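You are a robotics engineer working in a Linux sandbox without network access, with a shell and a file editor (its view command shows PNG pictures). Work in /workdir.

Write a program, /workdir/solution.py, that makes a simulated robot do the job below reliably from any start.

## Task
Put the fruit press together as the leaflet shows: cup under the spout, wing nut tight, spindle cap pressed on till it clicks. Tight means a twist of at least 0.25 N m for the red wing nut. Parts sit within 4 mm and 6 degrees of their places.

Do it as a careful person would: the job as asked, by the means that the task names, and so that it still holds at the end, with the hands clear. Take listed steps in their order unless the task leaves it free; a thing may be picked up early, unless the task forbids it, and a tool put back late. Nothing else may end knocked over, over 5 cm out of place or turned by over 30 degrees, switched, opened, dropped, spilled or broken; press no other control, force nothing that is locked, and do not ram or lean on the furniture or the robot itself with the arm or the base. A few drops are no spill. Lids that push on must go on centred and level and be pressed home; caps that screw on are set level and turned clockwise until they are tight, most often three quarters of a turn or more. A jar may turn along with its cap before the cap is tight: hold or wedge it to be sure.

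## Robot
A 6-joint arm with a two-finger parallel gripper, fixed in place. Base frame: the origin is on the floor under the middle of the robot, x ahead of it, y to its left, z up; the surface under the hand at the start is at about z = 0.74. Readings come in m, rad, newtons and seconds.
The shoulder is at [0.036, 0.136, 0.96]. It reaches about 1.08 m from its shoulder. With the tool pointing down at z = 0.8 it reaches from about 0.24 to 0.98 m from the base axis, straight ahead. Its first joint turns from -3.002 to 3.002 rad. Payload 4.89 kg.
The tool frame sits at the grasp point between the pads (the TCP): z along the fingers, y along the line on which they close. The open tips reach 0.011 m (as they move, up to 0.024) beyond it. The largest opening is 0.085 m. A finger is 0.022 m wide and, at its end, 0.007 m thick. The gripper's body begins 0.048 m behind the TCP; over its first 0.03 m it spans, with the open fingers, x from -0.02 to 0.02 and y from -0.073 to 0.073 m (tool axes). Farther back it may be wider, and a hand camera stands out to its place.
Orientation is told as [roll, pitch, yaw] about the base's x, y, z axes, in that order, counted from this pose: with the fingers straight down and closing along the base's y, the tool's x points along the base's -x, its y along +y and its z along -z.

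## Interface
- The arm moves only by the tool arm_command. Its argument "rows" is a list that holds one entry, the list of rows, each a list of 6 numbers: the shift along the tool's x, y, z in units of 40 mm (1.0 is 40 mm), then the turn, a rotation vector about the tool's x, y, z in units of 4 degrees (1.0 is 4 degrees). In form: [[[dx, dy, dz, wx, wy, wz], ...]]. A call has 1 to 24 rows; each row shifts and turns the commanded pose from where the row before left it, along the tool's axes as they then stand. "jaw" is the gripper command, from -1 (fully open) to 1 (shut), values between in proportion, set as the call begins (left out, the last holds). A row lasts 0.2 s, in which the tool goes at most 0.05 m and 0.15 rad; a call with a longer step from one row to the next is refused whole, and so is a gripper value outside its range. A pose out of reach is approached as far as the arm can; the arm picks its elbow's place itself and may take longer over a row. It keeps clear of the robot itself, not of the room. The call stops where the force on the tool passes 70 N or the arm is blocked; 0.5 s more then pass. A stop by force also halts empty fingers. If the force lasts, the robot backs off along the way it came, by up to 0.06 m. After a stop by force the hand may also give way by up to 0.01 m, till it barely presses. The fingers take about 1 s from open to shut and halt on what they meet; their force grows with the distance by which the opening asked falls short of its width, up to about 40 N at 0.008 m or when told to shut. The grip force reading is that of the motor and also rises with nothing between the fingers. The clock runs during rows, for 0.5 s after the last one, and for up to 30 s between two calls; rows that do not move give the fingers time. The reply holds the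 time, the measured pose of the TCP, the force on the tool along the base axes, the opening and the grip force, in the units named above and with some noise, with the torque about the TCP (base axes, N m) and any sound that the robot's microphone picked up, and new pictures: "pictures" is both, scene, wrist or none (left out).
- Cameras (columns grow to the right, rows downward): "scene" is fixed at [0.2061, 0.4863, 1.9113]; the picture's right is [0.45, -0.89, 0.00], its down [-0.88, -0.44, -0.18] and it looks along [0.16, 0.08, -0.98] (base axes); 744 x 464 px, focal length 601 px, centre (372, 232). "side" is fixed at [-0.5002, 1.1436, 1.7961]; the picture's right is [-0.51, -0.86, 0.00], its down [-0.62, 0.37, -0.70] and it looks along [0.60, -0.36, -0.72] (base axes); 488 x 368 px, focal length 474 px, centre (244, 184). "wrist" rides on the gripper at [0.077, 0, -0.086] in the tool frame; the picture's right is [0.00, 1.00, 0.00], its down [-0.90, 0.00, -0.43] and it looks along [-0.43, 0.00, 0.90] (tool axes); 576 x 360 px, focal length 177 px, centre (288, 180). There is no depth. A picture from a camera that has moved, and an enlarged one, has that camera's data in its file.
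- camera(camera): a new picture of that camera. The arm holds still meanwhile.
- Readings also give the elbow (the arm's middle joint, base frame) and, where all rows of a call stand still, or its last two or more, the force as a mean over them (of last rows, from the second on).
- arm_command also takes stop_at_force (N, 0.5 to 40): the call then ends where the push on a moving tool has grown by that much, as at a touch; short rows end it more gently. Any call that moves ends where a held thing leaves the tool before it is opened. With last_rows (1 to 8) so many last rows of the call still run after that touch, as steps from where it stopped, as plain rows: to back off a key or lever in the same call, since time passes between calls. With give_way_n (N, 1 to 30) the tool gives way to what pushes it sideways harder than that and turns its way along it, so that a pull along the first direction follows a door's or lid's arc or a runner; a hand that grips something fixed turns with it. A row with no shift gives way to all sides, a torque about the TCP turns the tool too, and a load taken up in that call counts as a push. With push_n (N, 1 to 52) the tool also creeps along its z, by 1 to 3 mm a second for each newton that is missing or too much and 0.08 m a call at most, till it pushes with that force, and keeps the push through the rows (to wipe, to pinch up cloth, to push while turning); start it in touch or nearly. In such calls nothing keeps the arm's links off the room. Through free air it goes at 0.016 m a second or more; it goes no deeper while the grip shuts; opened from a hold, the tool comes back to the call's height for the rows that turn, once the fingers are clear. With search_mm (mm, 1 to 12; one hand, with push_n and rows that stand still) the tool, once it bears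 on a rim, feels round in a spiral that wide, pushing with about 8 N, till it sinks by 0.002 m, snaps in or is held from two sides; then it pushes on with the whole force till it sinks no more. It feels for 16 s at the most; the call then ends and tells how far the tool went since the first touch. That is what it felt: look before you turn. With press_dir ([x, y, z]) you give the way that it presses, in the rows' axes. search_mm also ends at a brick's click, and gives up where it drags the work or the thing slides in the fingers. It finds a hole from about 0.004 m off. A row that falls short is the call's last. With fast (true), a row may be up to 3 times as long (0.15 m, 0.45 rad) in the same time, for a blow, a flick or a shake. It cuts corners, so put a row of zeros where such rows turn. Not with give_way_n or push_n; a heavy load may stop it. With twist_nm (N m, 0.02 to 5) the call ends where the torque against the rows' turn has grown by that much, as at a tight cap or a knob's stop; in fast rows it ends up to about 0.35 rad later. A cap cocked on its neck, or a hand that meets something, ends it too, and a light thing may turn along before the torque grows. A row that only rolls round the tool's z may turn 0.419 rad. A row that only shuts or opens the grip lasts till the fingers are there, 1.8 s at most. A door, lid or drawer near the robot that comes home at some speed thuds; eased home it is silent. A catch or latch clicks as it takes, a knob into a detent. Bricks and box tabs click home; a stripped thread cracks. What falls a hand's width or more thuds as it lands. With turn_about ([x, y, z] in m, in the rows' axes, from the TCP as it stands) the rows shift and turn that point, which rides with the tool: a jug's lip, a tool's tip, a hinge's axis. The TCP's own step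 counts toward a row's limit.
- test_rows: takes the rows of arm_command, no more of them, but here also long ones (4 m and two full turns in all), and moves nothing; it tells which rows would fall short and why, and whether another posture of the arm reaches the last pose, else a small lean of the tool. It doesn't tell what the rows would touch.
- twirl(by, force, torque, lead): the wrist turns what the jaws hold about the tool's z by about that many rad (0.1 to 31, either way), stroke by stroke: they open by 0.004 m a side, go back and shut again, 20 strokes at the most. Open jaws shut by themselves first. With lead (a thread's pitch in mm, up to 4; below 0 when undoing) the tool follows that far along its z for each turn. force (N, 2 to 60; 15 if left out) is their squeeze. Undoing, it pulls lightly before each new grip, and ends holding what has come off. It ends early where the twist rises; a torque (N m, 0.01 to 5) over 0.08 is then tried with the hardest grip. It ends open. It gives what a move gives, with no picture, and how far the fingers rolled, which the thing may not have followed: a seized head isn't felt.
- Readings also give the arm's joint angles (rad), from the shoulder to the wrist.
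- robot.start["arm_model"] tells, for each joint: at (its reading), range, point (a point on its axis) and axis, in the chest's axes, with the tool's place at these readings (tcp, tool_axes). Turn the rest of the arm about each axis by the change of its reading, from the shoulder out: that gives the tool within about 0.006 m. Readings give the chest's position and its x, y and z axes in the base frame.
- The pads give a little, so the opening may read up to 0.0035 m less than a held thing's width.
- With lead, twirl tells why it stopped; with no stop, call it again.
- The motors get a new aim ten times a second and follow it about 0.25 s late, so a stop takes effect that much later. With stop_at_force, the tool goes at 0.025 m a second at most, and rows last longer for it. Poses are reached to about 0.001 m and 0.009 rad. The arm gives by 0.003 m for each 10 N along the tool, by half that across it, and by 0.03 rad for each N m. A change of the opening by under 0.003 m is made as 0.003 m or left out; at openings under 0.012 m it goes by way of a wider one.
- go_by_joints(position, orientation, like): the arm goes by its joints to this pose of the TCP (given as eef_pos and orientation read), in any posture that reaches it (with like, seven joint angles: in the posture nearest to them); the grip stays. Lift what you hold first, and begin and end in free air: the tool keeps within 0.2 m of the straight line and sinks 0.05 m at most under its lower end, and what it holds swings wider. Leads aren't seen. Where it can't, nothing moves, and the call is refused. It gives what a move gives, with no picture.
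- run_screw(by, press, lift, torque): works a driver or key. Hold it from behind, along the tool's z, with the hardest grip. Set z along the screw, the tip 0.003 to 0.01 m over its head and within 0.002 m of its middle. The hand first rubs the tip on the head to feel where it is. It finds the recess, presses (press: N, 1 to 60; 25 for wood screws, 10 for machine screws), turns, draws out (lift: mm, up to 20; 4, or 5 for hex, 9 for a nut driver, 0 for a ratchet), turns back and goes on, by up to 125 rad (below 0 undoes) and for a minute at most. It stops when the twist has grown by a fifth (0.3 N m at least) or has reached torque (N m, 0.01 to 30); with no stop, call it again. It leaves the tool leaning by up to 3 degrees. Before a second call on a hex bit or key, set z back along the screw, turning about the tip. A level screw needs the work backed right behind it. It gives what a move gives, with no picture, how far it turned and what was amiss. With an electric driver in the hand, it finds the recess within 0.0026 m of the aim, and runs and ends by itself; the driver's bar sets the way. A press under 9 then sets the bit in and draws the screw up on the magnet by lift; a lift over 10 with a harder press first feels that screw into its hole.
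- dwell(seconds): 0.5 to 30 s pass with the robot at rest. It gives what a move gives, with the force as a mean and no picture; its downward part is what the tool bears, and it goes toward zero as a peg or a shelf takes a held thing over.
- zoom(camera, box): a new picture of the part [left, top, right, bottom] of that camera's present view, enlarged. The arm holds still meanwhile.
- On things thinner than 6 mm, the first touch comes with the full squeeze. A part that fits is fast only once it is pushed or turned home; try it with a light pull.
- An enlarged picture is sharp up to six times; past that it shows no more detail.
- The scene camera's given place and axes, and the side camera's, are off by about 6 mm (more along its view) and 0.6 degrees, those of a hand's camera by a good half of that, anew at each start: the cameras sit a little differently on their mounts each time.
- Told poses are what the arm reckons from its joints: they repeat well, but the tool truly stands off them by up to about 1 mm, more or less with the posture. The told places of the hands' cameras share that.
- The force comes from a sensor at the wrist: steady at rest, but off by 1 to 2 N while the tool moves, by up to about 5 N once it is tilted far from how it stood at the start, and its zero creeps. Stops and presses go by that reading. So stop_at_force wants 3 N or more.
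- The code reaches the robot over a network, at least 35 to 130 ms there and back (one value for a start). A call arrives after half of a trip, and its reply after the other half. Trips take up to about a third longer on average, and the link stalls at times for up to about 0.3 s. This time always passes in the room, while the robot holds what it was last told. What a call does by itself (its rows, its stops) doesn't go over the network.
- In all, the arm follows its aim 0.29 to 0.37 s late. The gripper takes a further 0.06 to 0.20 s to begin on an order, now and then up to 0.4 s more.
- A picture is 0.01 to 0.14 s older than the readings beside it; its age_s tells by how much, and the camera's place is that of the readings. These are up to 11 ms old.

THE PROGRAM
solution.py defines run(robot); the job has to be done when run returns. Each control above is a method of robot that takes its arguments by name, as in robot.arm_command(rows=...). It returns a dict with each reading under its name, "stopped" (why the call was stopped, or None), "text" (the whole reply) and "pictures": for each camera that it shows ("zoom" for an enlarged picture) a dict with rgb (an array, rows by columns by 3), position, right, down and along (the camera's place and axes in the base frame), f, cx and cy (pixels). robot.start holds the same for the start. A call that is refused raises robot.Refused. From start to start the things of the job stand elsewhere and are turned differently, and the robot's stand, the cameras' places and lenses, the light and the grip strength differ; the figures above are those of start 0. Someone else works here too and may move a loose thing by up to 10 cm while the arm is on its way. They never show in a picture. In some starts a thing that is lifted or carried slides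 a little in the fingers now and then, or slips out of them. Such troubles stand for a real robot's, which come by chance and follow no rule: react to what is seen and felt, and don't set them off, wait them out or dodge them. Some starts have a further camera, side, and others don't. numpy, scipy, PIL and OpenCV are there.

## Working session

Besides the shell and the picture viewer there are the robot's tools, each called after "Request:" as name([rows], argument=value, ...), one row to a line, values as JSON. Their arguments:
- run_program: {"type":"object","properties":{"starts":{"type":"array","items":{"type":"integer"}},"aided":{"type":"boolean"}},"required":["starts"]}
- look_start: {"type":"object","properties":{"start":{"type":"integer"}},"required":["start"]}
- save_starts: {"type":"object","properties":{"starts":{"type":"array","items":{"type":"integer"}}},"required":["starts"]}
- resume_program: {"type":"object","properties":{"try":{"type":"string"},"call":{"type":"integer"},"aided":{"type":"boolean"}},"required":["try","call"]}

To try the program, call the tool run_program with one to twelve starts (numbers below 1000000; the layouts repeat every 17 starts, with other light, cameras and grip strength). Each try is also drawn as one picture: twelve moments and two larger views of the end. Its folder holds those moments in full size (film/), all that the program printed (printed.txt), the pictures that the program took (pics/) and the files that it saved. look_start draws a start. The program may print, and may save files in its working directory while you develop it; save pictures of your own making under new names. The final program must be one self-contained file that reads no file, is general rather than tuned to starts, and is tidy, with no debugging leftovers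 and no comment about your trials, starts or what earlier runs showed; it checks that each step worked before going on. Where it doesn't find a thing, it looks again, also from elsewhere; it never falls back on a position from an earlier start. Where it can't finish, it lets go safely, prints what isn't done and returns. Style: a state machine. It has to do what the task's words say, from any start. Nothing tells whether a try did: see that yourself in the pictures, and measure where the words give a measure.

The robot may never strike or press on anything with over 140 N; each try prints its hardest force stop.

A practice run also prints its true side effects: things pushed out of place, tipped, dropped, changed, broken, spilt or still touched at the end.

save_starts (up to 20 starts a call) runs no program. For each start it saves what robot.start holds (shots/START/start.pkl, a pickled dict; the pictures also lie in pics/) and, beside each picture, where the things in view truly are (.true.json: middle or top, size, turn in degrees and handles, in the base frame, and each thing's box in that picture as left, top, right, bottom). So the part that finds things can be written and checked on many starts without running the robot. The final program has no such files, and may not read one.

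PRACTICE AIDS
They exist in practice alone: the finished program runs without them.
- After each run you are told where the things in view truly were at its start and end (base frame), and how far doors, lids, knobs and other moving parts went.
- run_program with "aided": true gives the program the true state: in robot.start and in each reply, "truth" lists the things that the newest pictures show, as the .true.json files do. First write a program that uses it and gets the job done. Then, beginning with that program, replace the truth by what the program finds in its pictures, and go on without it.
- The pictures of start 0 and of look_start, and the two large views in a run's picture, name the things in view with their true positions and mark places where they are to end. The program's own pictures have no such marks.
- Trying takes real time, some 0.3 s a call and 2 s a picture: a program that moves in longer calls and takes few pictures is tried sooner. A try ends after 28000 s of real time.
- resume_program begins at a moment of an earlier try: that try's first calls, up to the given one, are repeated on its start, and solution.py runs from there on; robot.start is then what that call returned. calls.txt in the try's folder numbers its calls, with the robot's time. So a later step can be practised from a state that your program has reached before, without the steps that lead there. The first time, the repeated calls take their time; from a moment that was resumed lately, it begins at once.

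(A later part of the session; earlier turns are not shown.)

```bash
cd /workdir && wc -l src/*.py && cat src/00_head.py src/10_geometry.py src/20_models.py
```

```text
   13 src/00_head.py
  210 src/10_geometry.py
  125 src/20_models.py
   65 src/30_robot_model.py
  386 src/40_vision.py
  111 src/50_planning.py
  138 src/60_arm.py
  107 src/65_world.py
  554 src/70_job.py
 1709 total
"""Assembles the fruit press as its leaflet shows. Lengths are in mm, angles in rad, poses are 4x4 matrices."""
import contextlib
import copy
import functools
import itertools
from collections import Counter, namedtuple
from typing import NamedTuple

import cv2
import numpy as np
from scipy.spatial import ConvexHull
from scipy.spatial.distance import cdist
from scipy.spatial.transform import Rotation
# ---------------------------------------------------------------- geometry

X, Y, Z = np.eye(3)


def unit(v):
    return np.asarray(v, float) / np.linalg.norm(v)


def wrap(angle, period=2 * np.pi):
    return (angle + period / 2) % period - period / 2


def heading(angle):
    return np.array([np.cos(angle), np.sin(angle), 0.0])


def pose(shift=(0, 0, 0), turn=(0, 0, 0)):
    """A 4x4 pose from a shift and a rotation vector."""
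    T = np.eye(4)
    T[:3, :3] = cv2.Rodrigues(np.asarray(turn, float))[0]
    T[:3, 3] = shift
    return T


def flat(x, y, z, yaw=0.0):
    return pose((x, y, z), (0, 0, yaw))


def frame(origin, y_axis, z_axis):
    T = np.eye(4)
    T[:3, :3] = np.c_[np.cross(y_axis, z_axis), y_axis, z_axis]
    T[:3, 3] = origin
    return T


inverse = np.linalg.inv


def carry(T, points):
    return np.asarray(points, float) @ T[:3, :3].T + T[:3, 3]


def shifted(T, by):
    return pose(by) @ T


def turned(T, turn, about):
    """T turned by a rotation vector of the outer frame about a point of that frame."""
    return pose(about, turn) @ pose(-np.asarray(about, float)) @ T


def turn_of(T):
    return Rotation.from_matrix(T[:3, :3]).as_rotvec()


def yaw_of(T):
    return np.arctan2(T[1, 0] - T[0, 1], T[0, 0] + T[1, 1])


def tilt_of(T):
    return np.arccos(np.clip(T[2, 2], -1, 1))


def gap(A, B):
    """Distance and angle between two poses."""
    return np.linalg.norm(A[:3, 3] - B[:3, 3]), np.linalg.norm(turn_of(inverse(A) @ B))


def between(A, B, share):
    T = A @ pose(turn=share * turn_of(inverse(A) @ B))
    T[:3, 3] = A[:3, 3] + share * (B[:3, 3] - A[:3, 3])
    return T


def box(xs, ys, zs):
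    return np.array(list(itertools.product(xs, ys, zs)), float)


def prism(outline, zs):
    return np.array([(x, y, z) for x, y in outline for z in zs], float)


def lathe(profile, sides=24, angles=None):
    """Corners of a convex solid of revolution, from (radius, height) pairs."""
    angles = np.arange(sides) * 2 * np.pi / sides if angles is None else angles
    widen = 1 + (angles[1] - angles[0]) ** 2 / 12
    return np.array([(r * widen * np.cos(a), r * widen * np.sin(a), z) for r, z in profile for a in angles])


def tube(profile, sides=16, skip=0.0):
    """A hollow solid of revolution as convex wedges, open over +-skip about its x axis."""
    cuts = np.linspace(skip, 2 * np.pi - skip, sides + 1)
    return [lathe(profile, angles=cuts[i:i + 2]) for i in range(sides)]


def around(solids, count):
    return [carry(flat(0, 0, 0, 2 * np.pi * i / count), s) for i in range(count) for s in solids]


class Shape:
    """A rigid thing as a union of convex solids, each with the name of its colour. A `screen` has no edges."""

    def __init__(self, **solids):
        self.solids = [np.asarray(s, float) for group in solids.values() for s in group]
        self.colours = np.array([name for name, group in solids.items() for _ in group])
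        self.planes, ends, normals, first = [], [], [], 0
        for corners, colour in zip(self.solids, self.colours):
            hull = ConvexHull(corners)
            _, unique = np.unique(np.round(hull.equations, 4), axis=0, return_index=True)
            self.planes.append(hull.equations[unique])
            face = hull.equations[:, :3]
            for i, neighbours in enumerate(hull.neighbors if colour != 'screen' else ()):
                for k, j in enumerate(neighbours):
                    if j > i and face[i] @ face[j] < 0.9999:
                        ends.append(first + np.delete(hull.simplices[i], k))
                        normals.append((face[i], face[j]))
            first += len(corners)
        self.corners = np.vstack(self.solids)
        self.edge_ends, self.edge_normals = np.array(ends), np.array(normals)
        self.centres = np.array([(s.min(0) + s.max(0)) / 2 for s in self.solids])
        self.halves = np.array([np.ptp(s, axis=0) / 2 for s in self.solids])
        self.radii = np.array([np.linalg.norm(s - c, axis=1).max() for s, c in zip(self.solids, self.centres)])
        self.middle = (self.corners.min(0) + self.corners.max(0)) / 2
        self.radius = np.linalg.norm(self.corners - self.middle, axis=1).max()

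    def skeleton(self):
        """Points along the edges, a few mm apart."""
        points = np.vstack([np.linspace(a, b, int(np.linalg.norm(b - a) / 5) + 2) for a, b in self.corners[self.edge_ends]])
        return points[np.unique(np.round(points / 2.5), axis=0, return_index=True)[1]]

    def with_edges_along(self, line):
        """The shape with only those of its edges that run more or less along a line."""
        spans = np.diff(self.corners[self.edge_ends], axis=1)[:, 0]
        shape, along = copy.copy(self), abs(spans @ line) > 0.3 * np.linalg.norm(spans, axis=1)
        shape.edge_ends, shape.edge_normals = self.edge_ends[along], self.edge_normals[along]
        return shape

    def cast(self, eye, rays):
        """Distance to the first hit of each unit ray, the normal there and the solid hit (-1: none)."""
        depth, normal, solid = np.full(len(rays), np.inf), np.zeros((len(rays), 3)), np.full(len(rays), -1)
        to = self.centres - eye
        near = (to @ rays.T) ** 2 > ((to ** 2).sum(1) - self.radii ** 2)[:, None]
        for i in np.flatnonzero(near.any(1)):
            k, planes = np.flatnonzero(near[i]), self.planes[i]
            slope = rays[k] @ planes[:, :3].T + 1e-12
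            t = -(planes[:, :3] @ eye + planes[:, 3]) / slope
            enters = np.where(slope < 0, t, -np.inf)
            face, t_in = enters.argmax(1), enters.max(1)
            hit = (t_in < np.where(slope > 0, t, np.inf).min(1)) & (t_in > 0) & (t_in < depth[k])
            depth[k[hit]], normal[k[hit]], solid[k[hit]] = t_in[hit], planes[face[hit], :3], i
        return depth, normal, solid

    def distance(self, points, within):
        """A lower bound of each point's distance from the shape, up to `within`; below 0 inside."""
        least = np.full(len(points), float(within))
        near = cdist(self.centres, points) < self.radii[:, None] + within
        for i in np.flatnonzero(near.any(1)):
            from_faces = (points[near[i]] @ self.planes[i][:, :3].T + self.planes[i][:, 3]).max(1)
            from_box = np.linalg.norm(np.maximum(abs(points[near[i]] - self.centres[i]) - self.halves[i], 0), axis=1)
            least[near[i]] = np.minimum(least[near[i]], np.where(from_faces > 0, np.maximum(from_faces, from_box), from_faces))
        return least


class Thing:
    """A shape at a place. It may ride on another thing, and it is fitted to pictures about its pivot."""

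    def __init__(self, shape, place, kind=None, carrier=None):
        self.shape, self.place, self.kind, self.carrier = shape, place, kind, carrier
        self.pivot = inverse(place) @ pose(self.middle)

    @property
    def middle(self):
        return carry(self.place, self.shape.middle)

    @property
    def corners(self):
        return carry(self.place, self.shape.corners)

    @property
    def bottom(self):
        """The thing itself, or the one on the table that bears it."""
        return self.carrier.bottom if self.carrier else self

    def at(self, place):
        return Thing(self.shape, place, self.kind)

    def cast(self, eye, rays):
        return self.shape.cast(carry(inverse(self.place), eye), rays @ self.place[:3, :3])

    def distance(self, points, within):
        points = points[np.linalg.norm(points - self.middle, axis=1) < self.shape.radius + within]
        return self.shape.distance(carry(inverse(self.place), points), within).min(initial=within)

    def apart(self, other, within):
        """The room between two things, up to `within`."""
        if np.linalg.norm(self.middle - other.middle) > self.shape.radius + other.shape.radius + within:
            return within
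        return min(a.distance(carry(b.place, b.shape.skeleton), within) for a, b in ((self, other), (other, self)))


def joined(base, riders, screens=()):
    """A thing and those that ride on it, as one. Those among the screens only hide what lies behind them."""
    solids = {}
    for thing in [base] + list(riders):
        for colour, solid in zip(thing.shape.colours, thing.shape.solids):
            name = 'screen' if thing in screens else str(colour)
            solids.setdefault(name, []).append(carry(inverse(base.place) @ thing.place, solid))
    return Thing(Shape(**solids), base.place, base.kind)
# ---------------------------------------------------------------- the parts
# Each part is drawn standing on z = 0. The stand's origin lies under the spindle and its x axis points at the cup.

TABLE = 740.0
PAN_FLOOR, THREAD_TOP, SPINDLE_TOP = 84.0, 198.0, 211.0
STAVE_CIRCLE = 62.0

# A way to take a part: where the pads' lowest point lies, the line on which they close, the way the
# fingers point, the part's width there and the opening with which the hand comes.
Pinch = namedtuple('Pinch', 'tip across down width opening')


class Kind:
    """A sort of part: its shape, in how many turns about z it looks the same (0: in all), its pinches, by how
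    much the fingers are asked to shut on it, and the turns by which it may tip over."""

    def __init__(self, name, shape, turns, pinches=(), squeeze=8, tips=()):
        self.name, self.shape, self.turns, self.pinches, self.squeeze = name, shape, turns, list(pinches), squeeze
        rests = [np.eye(4)] + [pose(turn=tip) for tip in tips]
        self.rests = [shifted(T, (TABLE - carry(T, shape.corners)[:, 2].min()) * Z) for T in rests]


def all_round(pinch, count):
    turns = [flat(0, 0, 0, 2 * np.pi * i / count) for i in range(count)]
    return [Pinch(*(carry(T, v) for v in pinch[:3]), *pinch[3:]) for T in turns]


def spindle():
    return [lathe([(8, 80), (8, THREAD_TOP)]), lathe([(6, THREAD_TOP), (6, SPINDLE_TOP - 1.3), (4.7, SPINDLE_TOP)])]


def stand_shape():
    ring = tube([(27.5, 14), (30.5, 14), (32.2, 19), (29.2, 19)], 24)
    posts = [box((84, 95), (15.1 * s, 20 * s), (80, 97)) for s in (-1, 1)]
    return Shape(oak=[box((-76, 160), (-72, 72), (0, 14))] + [s + 124 * X for s in ring],
                 red=[lathe([(56, 74), (56, 80)], 40), lathe([(46, 14), (46, 19), (42, 22)], 32),
                      lathe([(20, 22), (20, 74)]), box((40, 95), (-20, 20), (74, 80))] + posts,
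                 steel=spindle())


def pan_shape():
    wall = tube([(72.9, 0), (76.1, 0), (81.7, 22), (78.5, 22)], 30, skip=0.165)
    floor = tube([(8.5, 0), (74.6, 0), (74.6, 4), (8.5, 4)], 16)
    boss = tube([(8.5, 4), (12, 4), (12, 16), (8.5, 16)], 16)
    ribs = around([box((-2, 2), (10, 48), (4, 10))], 2)
    spout = [box((74, 118.5), (11 * s, 14 * s), (0, 20)) for s in (-1, 1)] + [box((68, 118.5), (-11, 11), (0, 4))]
    return Shape(white=wall + floor + boss + ribs + spout)


def cage_shape():
    def band(profile):
        return [(r, side * r * np.tan(np.pi / 10), z) for r, z in profile for side in (-1, 1)]

    def hoop(low, top):
        side = np.array([(57, 14.75, low), (67, 14.75, low), (57, 14.75, top - 5), (67, 14.75, top - 5),
                         (55.8, 15.95, top), (68.2, 15.95, top)])
        return [band([(55, low), (57, low), (57, top - 5), (55.8, top), (55, top)]),
                band([(69, low), (67, low), (67, top - 5), (68.2, top), (69, top)]),
                np.vstack([side, carry(flat(0, 0, 0, np.pi / 5), side * (1, -1, 1))])]

    rod = lathe([(1.8, 14), (1.8, 54)], 8) + 65.7 * heading(np.pi / 10)
    return Shape(iron=around(hoop(0, 14) + hoop(54, 66) + [rod], 10))


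def board_shape():
    def arc(first, last, count):
        return [53.3 * heading(a)[:2] for a in np.linspace(first, last, count)]

    notch, end = np.arcsin(13 / 53.3), np.arccos(2.5 / 53.3)
    wing = prism([(2.5, 13)] + arc(notch, end, 9), (0, 14))
    middle = prism([(13, 13), (13, -13)] + arc(-notch, notch, 4), (0, 14))
    ridges = [np.vstack([box((18, 38), foot, (36, 39)), box((18, 38), top, (42,))])
              for foot, top in (((-35, -30.5), (-35, -32)), ((-9.5, 9.5), (-8, 8)), ((30.5, 35), (32, 35)))]
    return Shape(oak=[wing, wing * (1, -1, 1), middle, box((18, 38), (-35, 35), (14, 36))] + ridges)


def nut_shape():
    wing = [(x, side * (7 - (x - 14) * 0.07), z) for side in (-1, 1)
            for x, z in ((14, 2.5), (46, 10), (46, 24), (40, 26), (14, 19))]
    return Shape(red=tube([(8, 0), (16, 0), (16, 20), (8, 20)], 24) + around([wing], 2))


def leaflet_shape():
    """The sheet leans back along +x. Low ridges stand for the lines between its panels, patches for the drawings."""
    lines = [prism([(0, y - 1), (-0.4, y), (0, y + 1)], (6, 265)) for y in (-102.5, 0, 102.5)]
    lines += [prism([(0, z - 1), (-0.4, z), (0, z + 1)], (-205, 205))[:, (0, 2, 1)] for z in (92, 178, 265)]
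    patch = np.vstack([box((0,), (-28, 28), (-20, 20)), -0.5 * X])
    drawings = [patch + (0, y, z) for y in (-154, -51, 51, 154) for z in (33, 120, 206)]
    lean = pose((0, 0, 5), (0, np.pi / 6, 0))
    return Shape(white=[carry(lean, solid) for solid in [box((0, 0.5), (-210, 210), (0, 297))] + lines],
                 ink=[carry(lean, solid) for solid in drawings])


def rim_pinches():
    """The pan's wall has twenty flats, and the pads hold it steady only on the middle of one."""
    lean = np.radians(14.3)
    rim = Pinch(np.array([75.9, 0, 6.5]), heading(0) * np.cos(lean) - Z * np.sin(lean),
                -heading(0) * np.sin(lean) - Z * np.cos(lean), 2.7, 22)
    return all_round(rim, 20)[2:-1]


STAND = Kind('stand', stand_shape(), 1, [Pinch(140 * Z, heading(a), -Z, 14, 40) for a in (-0.4, 0, 0.4)])
SPINDLE_END = Shape(steel=[np.maximum(solid, (-9, -9, THREAD_TOP - 10)) for solid in spindle()])
BUILT_UP = Shape(bulk=[lathe([(90, 75), (90, 110), (77, 180), (50, 222)]), box((70, 160), (-36, 36), (14, 108))])
LEAFLET = Kind('leaflet', leaflet_shape(), 1)
RACK = Kind('rack', Shape(walnut=[box((-117, 117), (-41.5, 41.5), (0, 28))]), 2)
RACK_SLOTS = [flat(45 * i, 24 * j, 8) for j in (-1, 1) for i in range(-2, 3)]
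CUP = Kind('cup', Shape(blue=tube([(22.5, 0), (25, 0), (28, 52), (25.5, 52)], 24) + [lathe([(24, 0), (24, 3)])]), 0,
           all_round(Pinch(30 * Z, Y, -Z, 55, 76), 12)[:6], squeeze=4, tips=[1.513 * X])
PAN = Kind('pan', pan_shape(), 1, rim_pinches())
CAGE = Kind('cage', cage_shape(), 10, all_round(Pinch(np.array([62, 0, 52.5]), X, -Z, 14, 32), 10))
STAVE = Kind('stave', Shape(pine=[np.vstack([box((-14, 14), (-4.5, 4.5), (4, 88)), box((-12, 12), (-2.5, 2.5), (0,))])]), 2,
             [Pinch(70 * Z, Y, -Z, 9, 24), Pinch(66 * Z, X, -Z, 28, 44)], tips=[np.pi / 2 * X])
BOARD = Kind('board', board_shape(), 1, [Pinch(np.array([28, 0, 17]), X, -Z, 20, 42),
                                         Pinch(np.array([26, 0, 17]), Y, -Z, 70, 85)], tips=[-2.08 * Y])
BOARD_TOOTH = Pinch(np.array([20.5, 0, 34.3]), Y, unit((-0.05, 0, -1)), 19, 31)
BLOCK = Kind('block', Shape(walnut=[box((-38, 38), (-10, 10), (0, 38))]), 2,
             [Pinch(np.array([23 * s, 0, 18]), Y, unit((-0.08 * s, 0, -1)), 20, 38) for s in (-1, 0, 1)]
             + [Pinch(8 * Z, X, -Z, 76, 85)], tips=[np.pi / 2 * X])
PLATE = Kind('plate', Shape(black=tube([(8.7, 0), (38, 0), (38, 6), (8.7, 6)], 24)
                            + tube([(8.7, 6), (15, 6), (15, 22), (8.7, 22)], 24)), 0,
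             all_round(Pinch(8.5 * Z, Y, -Z, 30, 50), 12)[:6])
NUT = Kind('wing nut', nut_shape(), 2, [Pinch(4 * Z, Y, -Z, 32, 52)])
CAP = Kind('cap', Shape(black=[lathe([(11, 0), (11, 12), (8, 15)])]), 0,
           all_round(Pinch(2 * Z, Y, -Z, 22, 42), 12)[:6])
```

```bash
cd /workdir && cat src/70_job.py
```

```text
# ---------------------------------------------------------------- the job

class Step(NamedTuple):
    """A step of the leaflet or, without a name, a move that prepares one."""
    name: str
    kind: Kind
    base: Kind                  # the part that this one is set on; None for the table
    place: np.ndarray           # its place on that one
    hover: float                # how high above that place it waits to be lined up
    short: float = 15           # how far short of it it may come to rest
    nudge: tuple = (0.9, 0)     # by how much it is shifted and turned where it catches
    aim: np.ndarray = 0 * X     # how far beside its place it is aimed
    slant: np.ndarray = 0 * X   # the slant of its way down
    force: float = 5            # the force at which its way down ends
    pinch: Pinch = None         # a pinch that alone fits its place, but is too slight for a long way
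    halt: np.ndarray = None     # where, from its place, it is then set down first to be taken by that pinch


STEPS = [Step('cup', CUP, STAND, flat(124, 0, 16), 93, 4, (1.5, 0), aim=1.2 * X),
         Step('pan', PAN, STAND, flat(0, 0, 80), 142, 5, (0.9, 0.018)),
         Step('cage', CAGE, PAN, flat(0, 0, 4), 34, 5, (1.2, 0)),
         *[Step(f'stave {i + 1}', STAVE, CAGE, flat(0, 0, 0, i * np.pi / 5) @ flat(STAVE_CIRCLE, 0, 0, np.pi / 2), 76, 7, (2, 0))
           for i in range(10)],
         *[Step(f'board {i + 1}', BOARD, PAN, flat(0, 0, 4, i * np.pi), 96, -1.5, (0.9, 0.02), (0.9, 0, 4), -0.035 * X,
                pinch=BOARD_TOOTH, halt=flat(24, 0, 88)) for i in range(2)],
         *[Step(f'block {i + 1}', BLOCK, PAN, flat(0, y, 40), 100, 3.5, (1.2, 0.025)) for i, y in enumerate((20, -20))],
         Step('plate', PLATE, STAND, flat(0, 0, 158), 63, 6),
         Step('wing nut', NUT, STAND, flat(0, 0, 180), 41, 16),
         Step('cap', CAP, NUT, flat(0, 0, 22), 19, 4.5, force=8)]

ROUND_SPINDLE = PAN, BOARD, BLOCK, PLATE, NUT, CAP
INVENTORY = {STAND: 1, RACK: 1, LEAFLET: 1, PAN: 1, CAGE: 1, CUP: 1, PLATE: 1, NUT: 1, BOARD: 2, BLOCK: 2, CAP: 1,
             STAVE: 10}
OVER_ALL = TABLE + SPINDLE_TOP + 18
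EASY_REACH = 815.0
LEG = 38.0
STROKE_END = 2.7
TIGHT = 0.42


class GiveUp(Exception):
    """The job can't be finished."""


def reach_of(point):
    return np.linalg.norm((point - SHOULDER)[:2])


def threaded(part):
    """Whether the part is the nut, and on the spindle."""
    return part.kind is NUT and part.carrier is not None


def play_of(part):
    return THREADED if threaded(part) else SEATED if part.carrier else ON_TABLE


def nudges(step):
    """Small shifts and turns of a part that catches, the smallest first."""
    shift, turn = step.nudge
    ways = [(shift, 0, 0), (0, shift, 0), (0, -shift, 0), (-shift, 0, 0)] + ([(0, 0, turn), (0, 0, -turn)] if turn else [])
    return [flat(size * x, size * y, 0, size * yaw) for size in (1, 2) for x, y, yaw in ways]


def next_leg(step, part):
    """The step or, if it has a halt that the part hasn't come to yet, the move to there."""
    return step if step.halt is None or part.carrier else Step('', step.kind, step.base, step.place @ step.halt, 20, 6)


class Job:
    """A state machine: each state is a method that returns the next state, or None at the end."""

    def __init__(self, robot):
        self.robot, self.arm, self.world = robot, Arm(robot), World()
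        self.cameras = Cameras(robot, self.arm)
        self.fitted, self.tries, self.calibrated = {}, Counter(), False
        self.step = self.part = self.hold = self.goal = self.load = self.lost_at = None
        scene = camera_pose(robot.start['pictures']['scene'])
        aim = scene[:3, 3] + scene[:3, 2] * (TABLE - scene[2, 3]) / scene[2, 2]
        self.bearing = np.arctan2(aim[1], aim[0])

    def run(self):
        state = self.survey
        while state:
            try:
                state = state()
            except (Interrupted, self.robot.Refused):
                state = self.recover
            except GiveUp as reason:
                print(f'Giving up: {reason}.')
                state = self.abandon

    def count(self, what, most):
        self.tries[what] += 1
        if self.tries[what] > most:
            raise GiveUp(f'{what} too often')

    def seat(self, step=None):
        step = step or self.step
        return self.world.first(step.base).place @ step.place if step.base else step.place

    def goals(self, step):
        """The places, all alike, at which a step aims its part."""
        turns = step.kind.turns or 12
        return [self.seat(step) @ pose(step.aim, 2 * np.pi * i / turns * Z) for i in range(turns)]

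    def home(self):
        """The place at which the part is to end."""
        return self.seat() @ pose(turn=yaw_of(self.goal) * Z)

    def at_home(self):
        offset = inverse(self.home()) @ self.part.place
        if threaded(self.part):
            return np.linalg.norm(offset[:3, 3]) < 3.5 and tilt_of(offset) < 0.07
        return np.linalg.norm(offset[:3, 3]) < 5.5 and np.linalg.norm(turn_of(offset)) < 0.09

    def target(self, above, aside=np.eye(4)):
        """The tool pose that puts the held part so high above its goal."""
        return shifted(self.seat() @ self.goal @ aside @ pose(above * self.step.slant) @ inverse(self.load.place), above * Z)

    def height(self):
        """How high the held part is above its goal."""
        return self.arm.measured[2, 3] - self.target(0)[2, 3]

    def over(self, place, height=0.0):
        """The pose from which the hand looks at the part at that place: clear above it, and at least so high."""
        tool = place @ self.hold.tool
        lowest = hand_at(tool, self.hold.pinch.width).corners[:, 2].min()
        lift = max(self.part.at(place).corners[:, 2].max() + 25, height) - lowest
        return drawn_in(tool @ pose(lift / tool[2, 2] * Z))

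    def look(self, things, margin, camera='wrist'):
        view = self.cameras.look(camera, about(things, margin))
        view.screens += [self.load.at(self.arm.tool @ self.load.place)] if self.load else []
        return view

    def lower(self, aside):
        """Lowers the part till it bears on something, in legs, between which a picture sets the hand's drift right."""
        while True:
            level = self.height() - LEG
            last = level < 12
            if not self.arm.move(self.target(-12 if last else level, aside), speed=9, stop_at_force=self.step.force) or last:
                print('   short %.1f' % self.height(), fmt(aside))
                return self.height()
            self.cameras.look('wrist')

    def let_go(self, place):
        """Opens the fingers as far as there is room, notes the part at that place and rises clear of it."""
        arm, world, part, pinch = self.arm, self.world, self.part, self.hold.pinch
        openings = np.linspace(pinch.opening, pinch.width + LET_GO, 4)
        arm.open_to(next((opening for opening in openings if room(arm.tool, opening, world.things) > 3), openings[-1]))
        part.place, part.carrier, self.load = place, self.step.base and world.first(self.step.base), None
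        world.things.append(part)
        arm.rise(max(self.over(place)[2, 3] - arm.tool[2, 3], 0), speed=50)

    def park(self, side):
        """Takes the arm out of the fixed cameras' way."""
        spot = SHOULDER + 500 * heading(self.bearing + 0.9 * side)
        self.arm.travel(vantage(spot, TABLE + 330, 0, self.world.things), self.world.things, self.load)

    def sights(self):
        """One set of views of the table after the other, each view with its area, and the kinds to seek in them."""
        cameras, things = self.cameras, self.world.things
        centres = [760 * heading(self.bearing + side) + TABLE * Z for side in (-0.42, 0, 0.42)]
        parts = [kind for kind in INVENTORY if kind is not LEAFLET]
        for side, camera in itertools.product((-1, 1), ('scene', 'side')):
            if camera in cameras.whole:
                self.park(side)
                whole = cameras.look(camera)
                yield [(whole, (centres[1], 650))], [STAND, RACK]
                yield [(whole, (1070 * heading(self.bearing), 330))], [LEAFLET]
                yield [(cameras.look(camera, [centre + 370 * heading(a) for a in range(6)]), (centre, 340))
                       for centre in centres], parts
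        for roll, centre in itertools.product((0, 2.5), centres):
            self.arm.travel(vantage(centre, TABLE + 400, roll, things), things)
            yield [(cameras.look('wrist'), (centre, 340))], parts

    def seek(self, thing):
        """Looks from other places for a thing that wasn't where it was thought to be. Tells if it is found."""
        world = self.world
        for roll in -1.5, 1.5:
            self.arm.travel(vantage(thing.middle, TABLE + 400, roll, world.things), world.things, self.load)
            if world.confirm(thing, self.look([thing], 200), 1.5 * MOVED):
                return True
        self.park(-1)
        return world.confirm(thing, self.look([thing], 200, 'scene'), 1.5 * MOVED)

    def plan(self, step, part, others):
        """The hold and the goal with which the part gets from where it is to the step's place, if there are any."""
        pinches = [step.pinch] if step.pinch else part.kind.pinches
        if threaded(part):
            turn = flat(0, 0, 0, yaw_of(inverse(self.seat(step)) @ part.place))
            return best_hold(part, pinches, [self.seat(step) @ turn], 25, others, [0])
        return best_hold(part, pinches, self.goals(step), step.hover, others)

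    def adopt(self, step, part):
        """Takes up a step with that part, if some hold suits both ends of the part's way."""
        plan = self.plan(step, part, self.world.without(part))
        if plan:
            self.step, self.part, (self.hold, goal) = step, part, plan
            self.goal = inverse(self.seat()) @ goal
        return bool(plan)

    def adopt_detour(self, part, step=None, avoid=()):
        """Takes up setting a part down at the nearest handy place, one from which it can be fitted if a step is named."""
        others = self.world.without(part)
        avoid = [*avoid, Thing(BUILT_UP, self.world.first(STAND).place)]
        spots = [SHOULDER + r * heading(self.bearing + a) for r in range(520, 840, 40) for a in np.arange(-0.9, 0.9, 0.06)]
        spots.sort(key=lambda spot: np.linalg.norm((spot - part.middle)[:2]))
        yaws = yaw_of(part.place) + np.array([0, 1, -1, 2, -2, 3, -3, 4]) * np.pi / 4
        for place in itertools.islice(self.world.clearings(part, spots, yaws[:8 if part.kind.turns else 1], 35, avoid), 40):
            there = part.at(place)
            if (takeable(there, others + avoid, [0]) and (not step or self.plan(next_leg(step, there), there, others))
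                    and self.adopt(Step('', part.kind, None, place, 20), part)):
                return True
        return False

    def adopt_nearer_stand(self):
        """Takes up drawing the stand within easy reach, or first setting aside what lies in its way."""
        world, stand = self.world, self.world.first(STAND)
        inward = np.arctan2(*(SHOULDER - stand.place[:3, 3])[1::-1])
        distance = max(44, reach_of(stand.place[:3, 3]) - EASY_REACH)
        moves = [distance * heading(inward + a) for a in (0, 0.3, -0.3, 0.6, -0.6)]
        for place in world.clearings(stand, [stand.middle + move for move in moves], [yaw_of(stand.place)], 10):
            if self.adopt(Step('', STAND, None, place, 25), stand):
                return True
        for there in (stand.at(shifted(stand.place, move)) for move in moves):
            blockers = [thing for thing in world.without(stand) if thing.apart(there, 11) <= 10]
            if all(t.kind.pinches for t in blockers) and any(self.adopt_detour(t, avoid=[there]) for t in blockers):
                return True
        return False

    def adopt_forethought(self):
        """Takes up moving a part that the hand could no longer take with the press built up beside it."""
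        world, stand = self.world, self.world.first(STAND)
        lasting = [thing for thing in world.things if not thing.kind.pinches] + [stand, Thing(BUILT_UP, stand.place)]
        late = [part for kind in ROUND_SPINDLE[1:] + (CAGE,) for part in world.all_of(kind)]
        return any(self.adopt_detour(part) for part in late if not takeable(part, lasting))

    def adopt_clearance(self, step, part):
        """Takes up setting aside a loose part that keeps the hand from another one."""
        world = self.world
        loose = [thing for thing in world.without(part) if thing.kind.pinches and thing.kind is not STAND and not thing.carrier]
        near = sorted((thing for thing in loose if thing.apart(part, 90) < 90), key=lambda thing: thing.apart(part, 90))
        return any(takeable(part, world.without(part, thing)) and self.adopt_detour(thing, avoid=[part.at(part.place)]) for thing in near)

    # The states.

    def survey(self):
        """Finds the things that aren't known."""
        def missing():
            return [kind for kind, count in INVENTORY.items() if len(world.all_of(kind)) < count]

        world = self.world
        self.count('searched the table', 3)
        for sights, kinds in self.sights():
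            for kind in kinds:
                if kind in missing() and (kind is not STAVE or world.all_of(RACK)):
                    world.spot(kind, kind.rests if self.calibrated else kind.rests[:1], sights, INVENTORY[kind])
            if not missing():
                break
        if not world.all_of(STAND):
            raise GiveUp('the stand is nowhere to be seen')
        return self.choose if self.calibrated else self.calibrate

    def calibrate(self):
        """Looks at the stand from four sides to learn how the wrist camera truly sits on the hand."""
        world, cameras, stand = self.world, self.cameras, self.world.first(STAND)
        surveyed, views = stand.place, []
        self.arm.open_to(FULL_OPENING)
        for roll, height in itertools.cycle(((-2.3, 360), (-0.8, 270), (0.8, 360), (2.3, 270))):
            self.count('looked at the stand', 14)
            self.arm.travel(vantage(stand.middle, TABLE + height, roll, world.things), world.things)
            before, view = stand.place, self.look([stand], 50)
            world.locate(stand, view, 15, MOVED)
            views = views + [view] if gap(before, stand.place)[0] < 20 else [view]
            if len(views) == 4:
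                break
        fit([stand], views, world.things, ON_TABLE, (8, 6, 4))
        for _ in range(3):
            move = fit([stand], views, world.things, ON_TABLE, (6, 5, 4, 3, 2, 1.5, 1, 0.8), CAMERA_PLAY)
            cameras.corrections['wrist'] = cameras.corrections['wrist'] @ move
        if min(likeness(view, stand, world.things) for view in views) < LIKELY:
            cameras.corrections['wrist'] = np.eye(4)
            return self.calibrate
        offset = (stand.place - surveyed)[:3, 3]
        if np.linalg.norm(offset) < 25:
            cameras.corrections['scene'] = pose(offset @ camera_pose(cameras.whole['scene'])[:3, :3])
            for thing in world.without(stand):
                thing.place = shifted(thing.place, offset)
        self.calibrated = True
        return self.choose

    def choose(self):
        """Takes up the leaflet's next step, or first what it takes to make that step possible."""
        world, stand = self.world, self.world.first(STAND)
        pending = [step for step in STEPS if step.name not in self.fitted]
        if not pending:
            return self.finish
        if not self.fitted and self.tries['went for the part'] < 8:
            far = reach_of(stand.place[:3, 3]) > EASY_REACH
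            if far and self.adopt_nearer_stand() or self.adopt_forethought():
                return self.approach

        step = max((step for step in pending if step.kind is pending[0].kind), key=lambda s: reach_of(self.seat(s)[:3, 3]))
        free = [thing for thing in world.all_of(step.kind) if thing not in self.fitted.values()]
        free.sort(key=lambda thing: (thing is not self.part, reach_of(thing.middle)))
        if not free:
            return self.survey
        if (any(self.adopt(next_leg(step, part), part) for part in free) or any(self.adopt_detour(part, step) for part in free)
                or any(self.adopt_clearance(step, part) for part in free)):
            return self.approach
        raise GiveUp(f'the {step.kind.name} lies where the hand can\'t take it')

    def approach(self):
        """From above all things, makes sure of the part and of what stands round it."""
        world, part = self.world, self.part
        self.count('went for the part', 14)
        self.arm.open_to(self.hold.pinch.opening)
        self.arm.travel(self.over(part.place, OVER_ALL), world.things)
        expected, base = part.place, part.bottom
        view = self.look([base], 110)
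        if not world.confirm(base, view):
            if not self.seek(base):
                world.refute(base)
            return self.choose if world.all_of(STAND) else self.survey
        world.watch(view, base)
        distance, angle = gap(expected, part.place)
        cramped = awkwardness(part.place @ self.hold.tool, self.hold.pinch.opening, 25, world.without(part)) == np.inf
        return self.choose if distance > 25 or angle > 0.15 or cramped else self.aim

    def aim(self):
        """From close by, measures the part's place."""
        part, expected = self.part, self.part.place
        self.arm.move(self.over(expected))
        if not self.world.locate(part, self.look([part], 25), 4, play=play_of(part)):
            return self.retrieve if part.carrier else self.approach
        return self.grasp if gap(expected, part.place)[1] < 0.15 else self.choose

    def grasp(self):
        arm, part, pinch = self.arm, self.part, self.hold.pinch
        tool, over = part.place @ self.hold.tool, self.over(part.place)
        way = [between(tool, over, left / gap(over, tool)[0]) for left in (22, 6, 4.5, 3, 1.5, 0)]
        arm.move(way[0], speed=80)
        arm.follow(way[1:], stop_at_force=4)
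        if gap(arm.tool, tool)[0] > 3.5 or not arm.pinch(pinch.width, part.kind.squeeze):
            arm.open_to(pinch.opening)
            arm.move(over, speed=80)
            return self.approach
        self.world.take(part)
        self.load = part.at(inverse(arm.tool) @ part.place)
        if threaded(part):
            return self.screw
        if part.kind is STAND or part.carrier and np.linalg.norm((arm.tool - self.target(0))[:2, 3]) < 40:
            arm.rise(max(self.step.hover - self.height(), 10), speed=40)
            return self.align
        arm.rise(25, speed=40)
        return self.carry

    def carry(self):
        """Takes the part to above its goal, and makes sure of what stands there before it goes lower."""
        arm, world, step = self.arm, self.world, self.step
        self.count('carried the part', 10)
        stand, expected = world.first(STAND), self.seat()
        above = self.target(max(step.hover, OVER_ALL - expected[2, 3] - 10))
        if step.base and step.kind in ROUND_SPINDLE:
            above = lifted_clear(sighting_pose(above, carry(stand.place, SPINDLE_TOP * Z)), arm.opening, world.things, self.load)
        arm.travel(above, world.things, self.load)
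        if not step.base:
            clearing = self.part.at(expected)
            world.watch(self.look([clearing], 130), clearing)
        elif not (step.kind in ROUND_SPINDLE and world.centre(self.look([stand], 0))):
            if not (world.confirm(stand, self.look([stand], 110)) or self.seek(stand)):
                raise GiveUp('the stand is nowhere to be seen')
            if gap(expected, self.seat())[0] > 1:
                return self.carry
        if gap(arm.tool, self.target(step.hover))[0] > 4:
            arm.travel(self.target(step.hover), world.things, self.load)
        return self.align

    def align(self):
        """Sees the part in the hand and its seat in one picture, and lines the two up."""
        arm, world, step = self.arm, self.world, self.step
        self.count('lined the part up', 20)
        view = self.look([self.load.at(arm.tool @ self.load.place), self.part.at(self.seat())], 40)
        mark, held = in_hand(view, view.screens.pop(), arm.tool, arm.opening)
        if mark > LIKELY:
            self.load.place = inverse(arm.tool) @ held.place
        view.screens.append(held)
        if step.base and step.kind not in ROUND_SPINDLE:
            world.locate(world.first(step.base), view, 0, play=SEATED)
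        distance, angle = gap(arm.tool, self.target(step.hover))
        arm.move(self.target(step.hover), speed=50, spin=0.3)
        return self.align if step.base and (distance > 4 or angle > 0.05) else self.insert

    def insert(self):
        """Lowers the part. Where it catches short of its seat, it gives way to what it rubs on, or else is nudged."""
        arm, step = self.arm, self.step
        self.count('lowered the part', 12)
        arm.sounds, untouched, untried = '', arm.force, nudges(step)
        aside = trial = np.eye(4)
        shorts = [self.lower(trial)]
        for _ in range(24):
            if shorts[-1] <= step.short or not untried:
                break
            rub = (arm.force - untouched) @ (self.seat() @ self.goal)[:3, :3] * (1, 1, 0)
            if np.linalg.norm(rub) > 2 and np.linalg.norm(trial[:3, 3] + 0.25 * rub) < 4:
                aside = trial = shifted(trial, 0.25 * rub)
            else:
                trial = aside @ untried.pop(0)
            arm.follow([shifted(arm.tool, 5 * Z), self.target(shorts[-1] + 5, trial)], speed=15)
            shorts.append(self.lower(trial))
            if shorts[-1] < min(shorts[:-1]) - 4:
                aside, untried, shorts = trial, nudges(step), shorts[-1:]
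        bottomed = np.ptp(shorts) < 2 and shorts[-1] < step.short + 6 and self.tries['lowered the part'] > 2
        if shorts[-1] > step.short and not bottomed:
            arm.rise(step.hover + 20 - shorts[-1], speed=40)
            return self.carry
        return self.regrip if step.kind is NUT and step.name else self.release

    def screw(self):
        """Turns the nut clockwise as far as the wrist goes, following it down. If it jams on its way, undoes it."""
        arm, roll = self.arm, posture(self.arm.tool).roll
        self.count('turned the nut', 30)
        free = arm.twist(STROKE_END - roll, 0.8, push_n=5, twist_nm=0.15)
        print('   short %.1f' % self.height(), posture(arm.tool).roll)
        if not free and self.height() > 3.5:
            arm.twist(max(-2, -STROKE_END - posture(arm.tool).roll), 0.8)
        elif not free and posture(arm.tool).roll < STROKE_END - 1:
            return self.tighten
        return self.regrip

    def regrip(self):
        """Lets go of the nut on the spindle and turns the wrist back above its wings."""
        self.let_go(self.arm.tool @ self.load.place)
        if not self.adopt(self.step, self.part):
            return self.choose
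        self.arm.travel(self.over(self.part.place), self.world.things)
        return self.aim

    def tighten(self):
        """Turns on slowly till the twist is firm. The pads may slip round the hub till they bear on the wings."""
        for _ in range(2):
            if not self.arm.twist(0.58, 0.125, twist_nm=max(TIGHT - self.arm.torque[2], 0.05)):
                self.let_go(self.arm.tool @ self.load.place)
                return self.check
        return self.regrip

    def press(self):
        """With the shut fingertips, presses on the cap harder and harder till it clicks."""
        arm, cap = self.arm, self.part
        self.count('pressed the cap', 3)
        top = frame(cap.place[:3, 3] + (np.ptp(cap.corners[:, 2]) + fingertip(0)) * Z, unit(arm.tool[:3, 1] * (1, 1, 0)), -Z)
        arm.move(shifted(top, 25 * Z), speed=80)
        if not self.world.locate(cap, self.look([cap], 25), 3, play=SEATED):
            return self.retrieve
        arm.open_to(0)
        arm.move(shifted(top, -5 * Z), speed=12, stop_at_force=3.5)
        arm.push_till_click((15, 25, 35, 45, 52))
        arm.rise(20, speed=40)
        arm.open_to(self.hold.pinch.opening)
        return self.check if arm.clicked else self.press

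    def release(self):
        self.let_go(self.home())
        return self.press if self.step.kind is CAP and self.step.name and not self.arm.clicked else self.check

    def check(self):
        """Sees if the part sits at its place."""
        world, step, part = self.world, self.step, self.part
        if not step.name:
            return self.choose if world.locate(part, self.look([part], 60), 8, 40) else self.retrieve
        mark, seen = let_down(self.look([part], 25), part, world.without(part), play_of(part), 14 * (part.kind is not STAVE))
        part.place = seen.place
        print('   check %.2f' % mark, fmt(inverse(self.home()) @ part.place))
        return self.tick_off if mark > 0.7 * LIKELY and self.at_home() else self.retrieve

    def tick_off(self):
        """Notes the step as done. Where a part's seat leaves it little play, that tells its place better than a picture."""
        if self.part.kind not in (CAGE, NUT):
            self.part.place = self.home()
        self.fitted[self.step.name] = self.part
        self.tries.clear()
        return self.choose

    def retrieve(self):
        """Finds a part that has gone astray: at its last place, at or above its seat, or on the table near where it fell."""
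        arm, world, part, step, home = self.arm, self.world, self.part, self.step, self.home()
        self.count('lost the part', 8)
        fell = part.at(part.place if self.lost_at is None else self.lost_at)
        others, self.lost_at = world.without(part), None
        world.things[:] = others + [part]
        over_seat = bool(step.name) and np.linalg.norm((fell.place - home)[:2, 3]) < 40
        for roll in 0, 2, -2:
            arm.travel(vantage(fell.middle, max(OVER_ALL, fell.middle[2] + 140), roll, world.things), world.things)
            view = self.look([part, fell], 130)
            last = let_down(view, part, others, play_of(part), 3)
            caught = let_down(view, part.at(home), others, play_of(part), step.hover) if over_seat else last
            lying = [seen for rest in part.kind.rests for seen in detect(view, part.at(rest), others, (fell.middle, 170))]
            mark, seen = likeliest([last, caught] + [s for s in lying if all(s.thing.apart(t, 1) > -3 for t in others)])
            if mark > 1.3 * LIKELY:
                part.place = seen.place
                if seen is not last.thing:
                    part.carrier = world.first(step.base) if seen is caught.thing else None
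                if not (over_seat and part.carrier) or part.kind is NUT or np.linalg.norm((part.place - home)[:2, 3]) > 15:
                    return self.choose
                if self.at_home():
                    return self.press if part.kind is CAP and not arm.clicked else self.tick_off
                pinch = carry(inverse(home) @ part.place, self.hold.pinch.tip) - self.hold.pinch.tip
                part.place = shifted(home, pinch[2] * Z)
                arm.open_to(self.hold.pinch.opening)
                arm.travel(self.over(part.place), others)
                return self.grasp
        world.take(part)
        return self.survey

    def recover(self):
        """After a knock or the loss of a part, gets clear and takes stock."""
        arm = self.arm
        self.count('was interrupted', 8)
        if self.load and not arm.holding:
            if np.linalg.norm((arm.tool - self.target(0))[:2, 3]) < 8:
                return self.release
            self.lost_at, self.load = arm.tool @ self.load.place, None
        if self.load and threaded(self.part):
            return self.regrip
        arm.rise(max(TABLE + 300 - arm.tool[2, 3], 0), speed=80)
        if self.lost_at is not None:
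            return self.retrieve
        return self.carry if self.load else self.choose if self.calibrated else self.survey

    def abandon(self):
        """Sets down what is in the hand where it came from, unless it is on the thread, and lets go."""
        arm = self.arm
        if self.load and arm.holding:
            with contextlib.suppress(Interrupted, self.robot.Refused):
                if not threaded(self.part):
                    origin = self.part.place @ inverse(self.load.place)
                    arm.rise(max(TABLE + 300 - arm.tool[2, 3], 0), speed=60)
                    arm.travel(shifted(origin, 30 * Z), self.world.things, self.load)
                    arm.move(shifted(origin, -10 * Z), speed=9, stop_at_force=5)
                self.let_go(arm.tool @ self.load.place)
        return self.finish

    def finish(self):
        """Takes the hand clear of the press and tells what isn't done."""
        with contextlib.suppress(Interrupted, self.robot.Refused):
            self.park(-1)
        undone = [step.name for step in STEPS if step.name not in self.fitted]
        print(f'Not fitted: {", ".join(undone)}.' if undone else 'The press is put together.')


def run(robot):
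    Job(robot).run()
```

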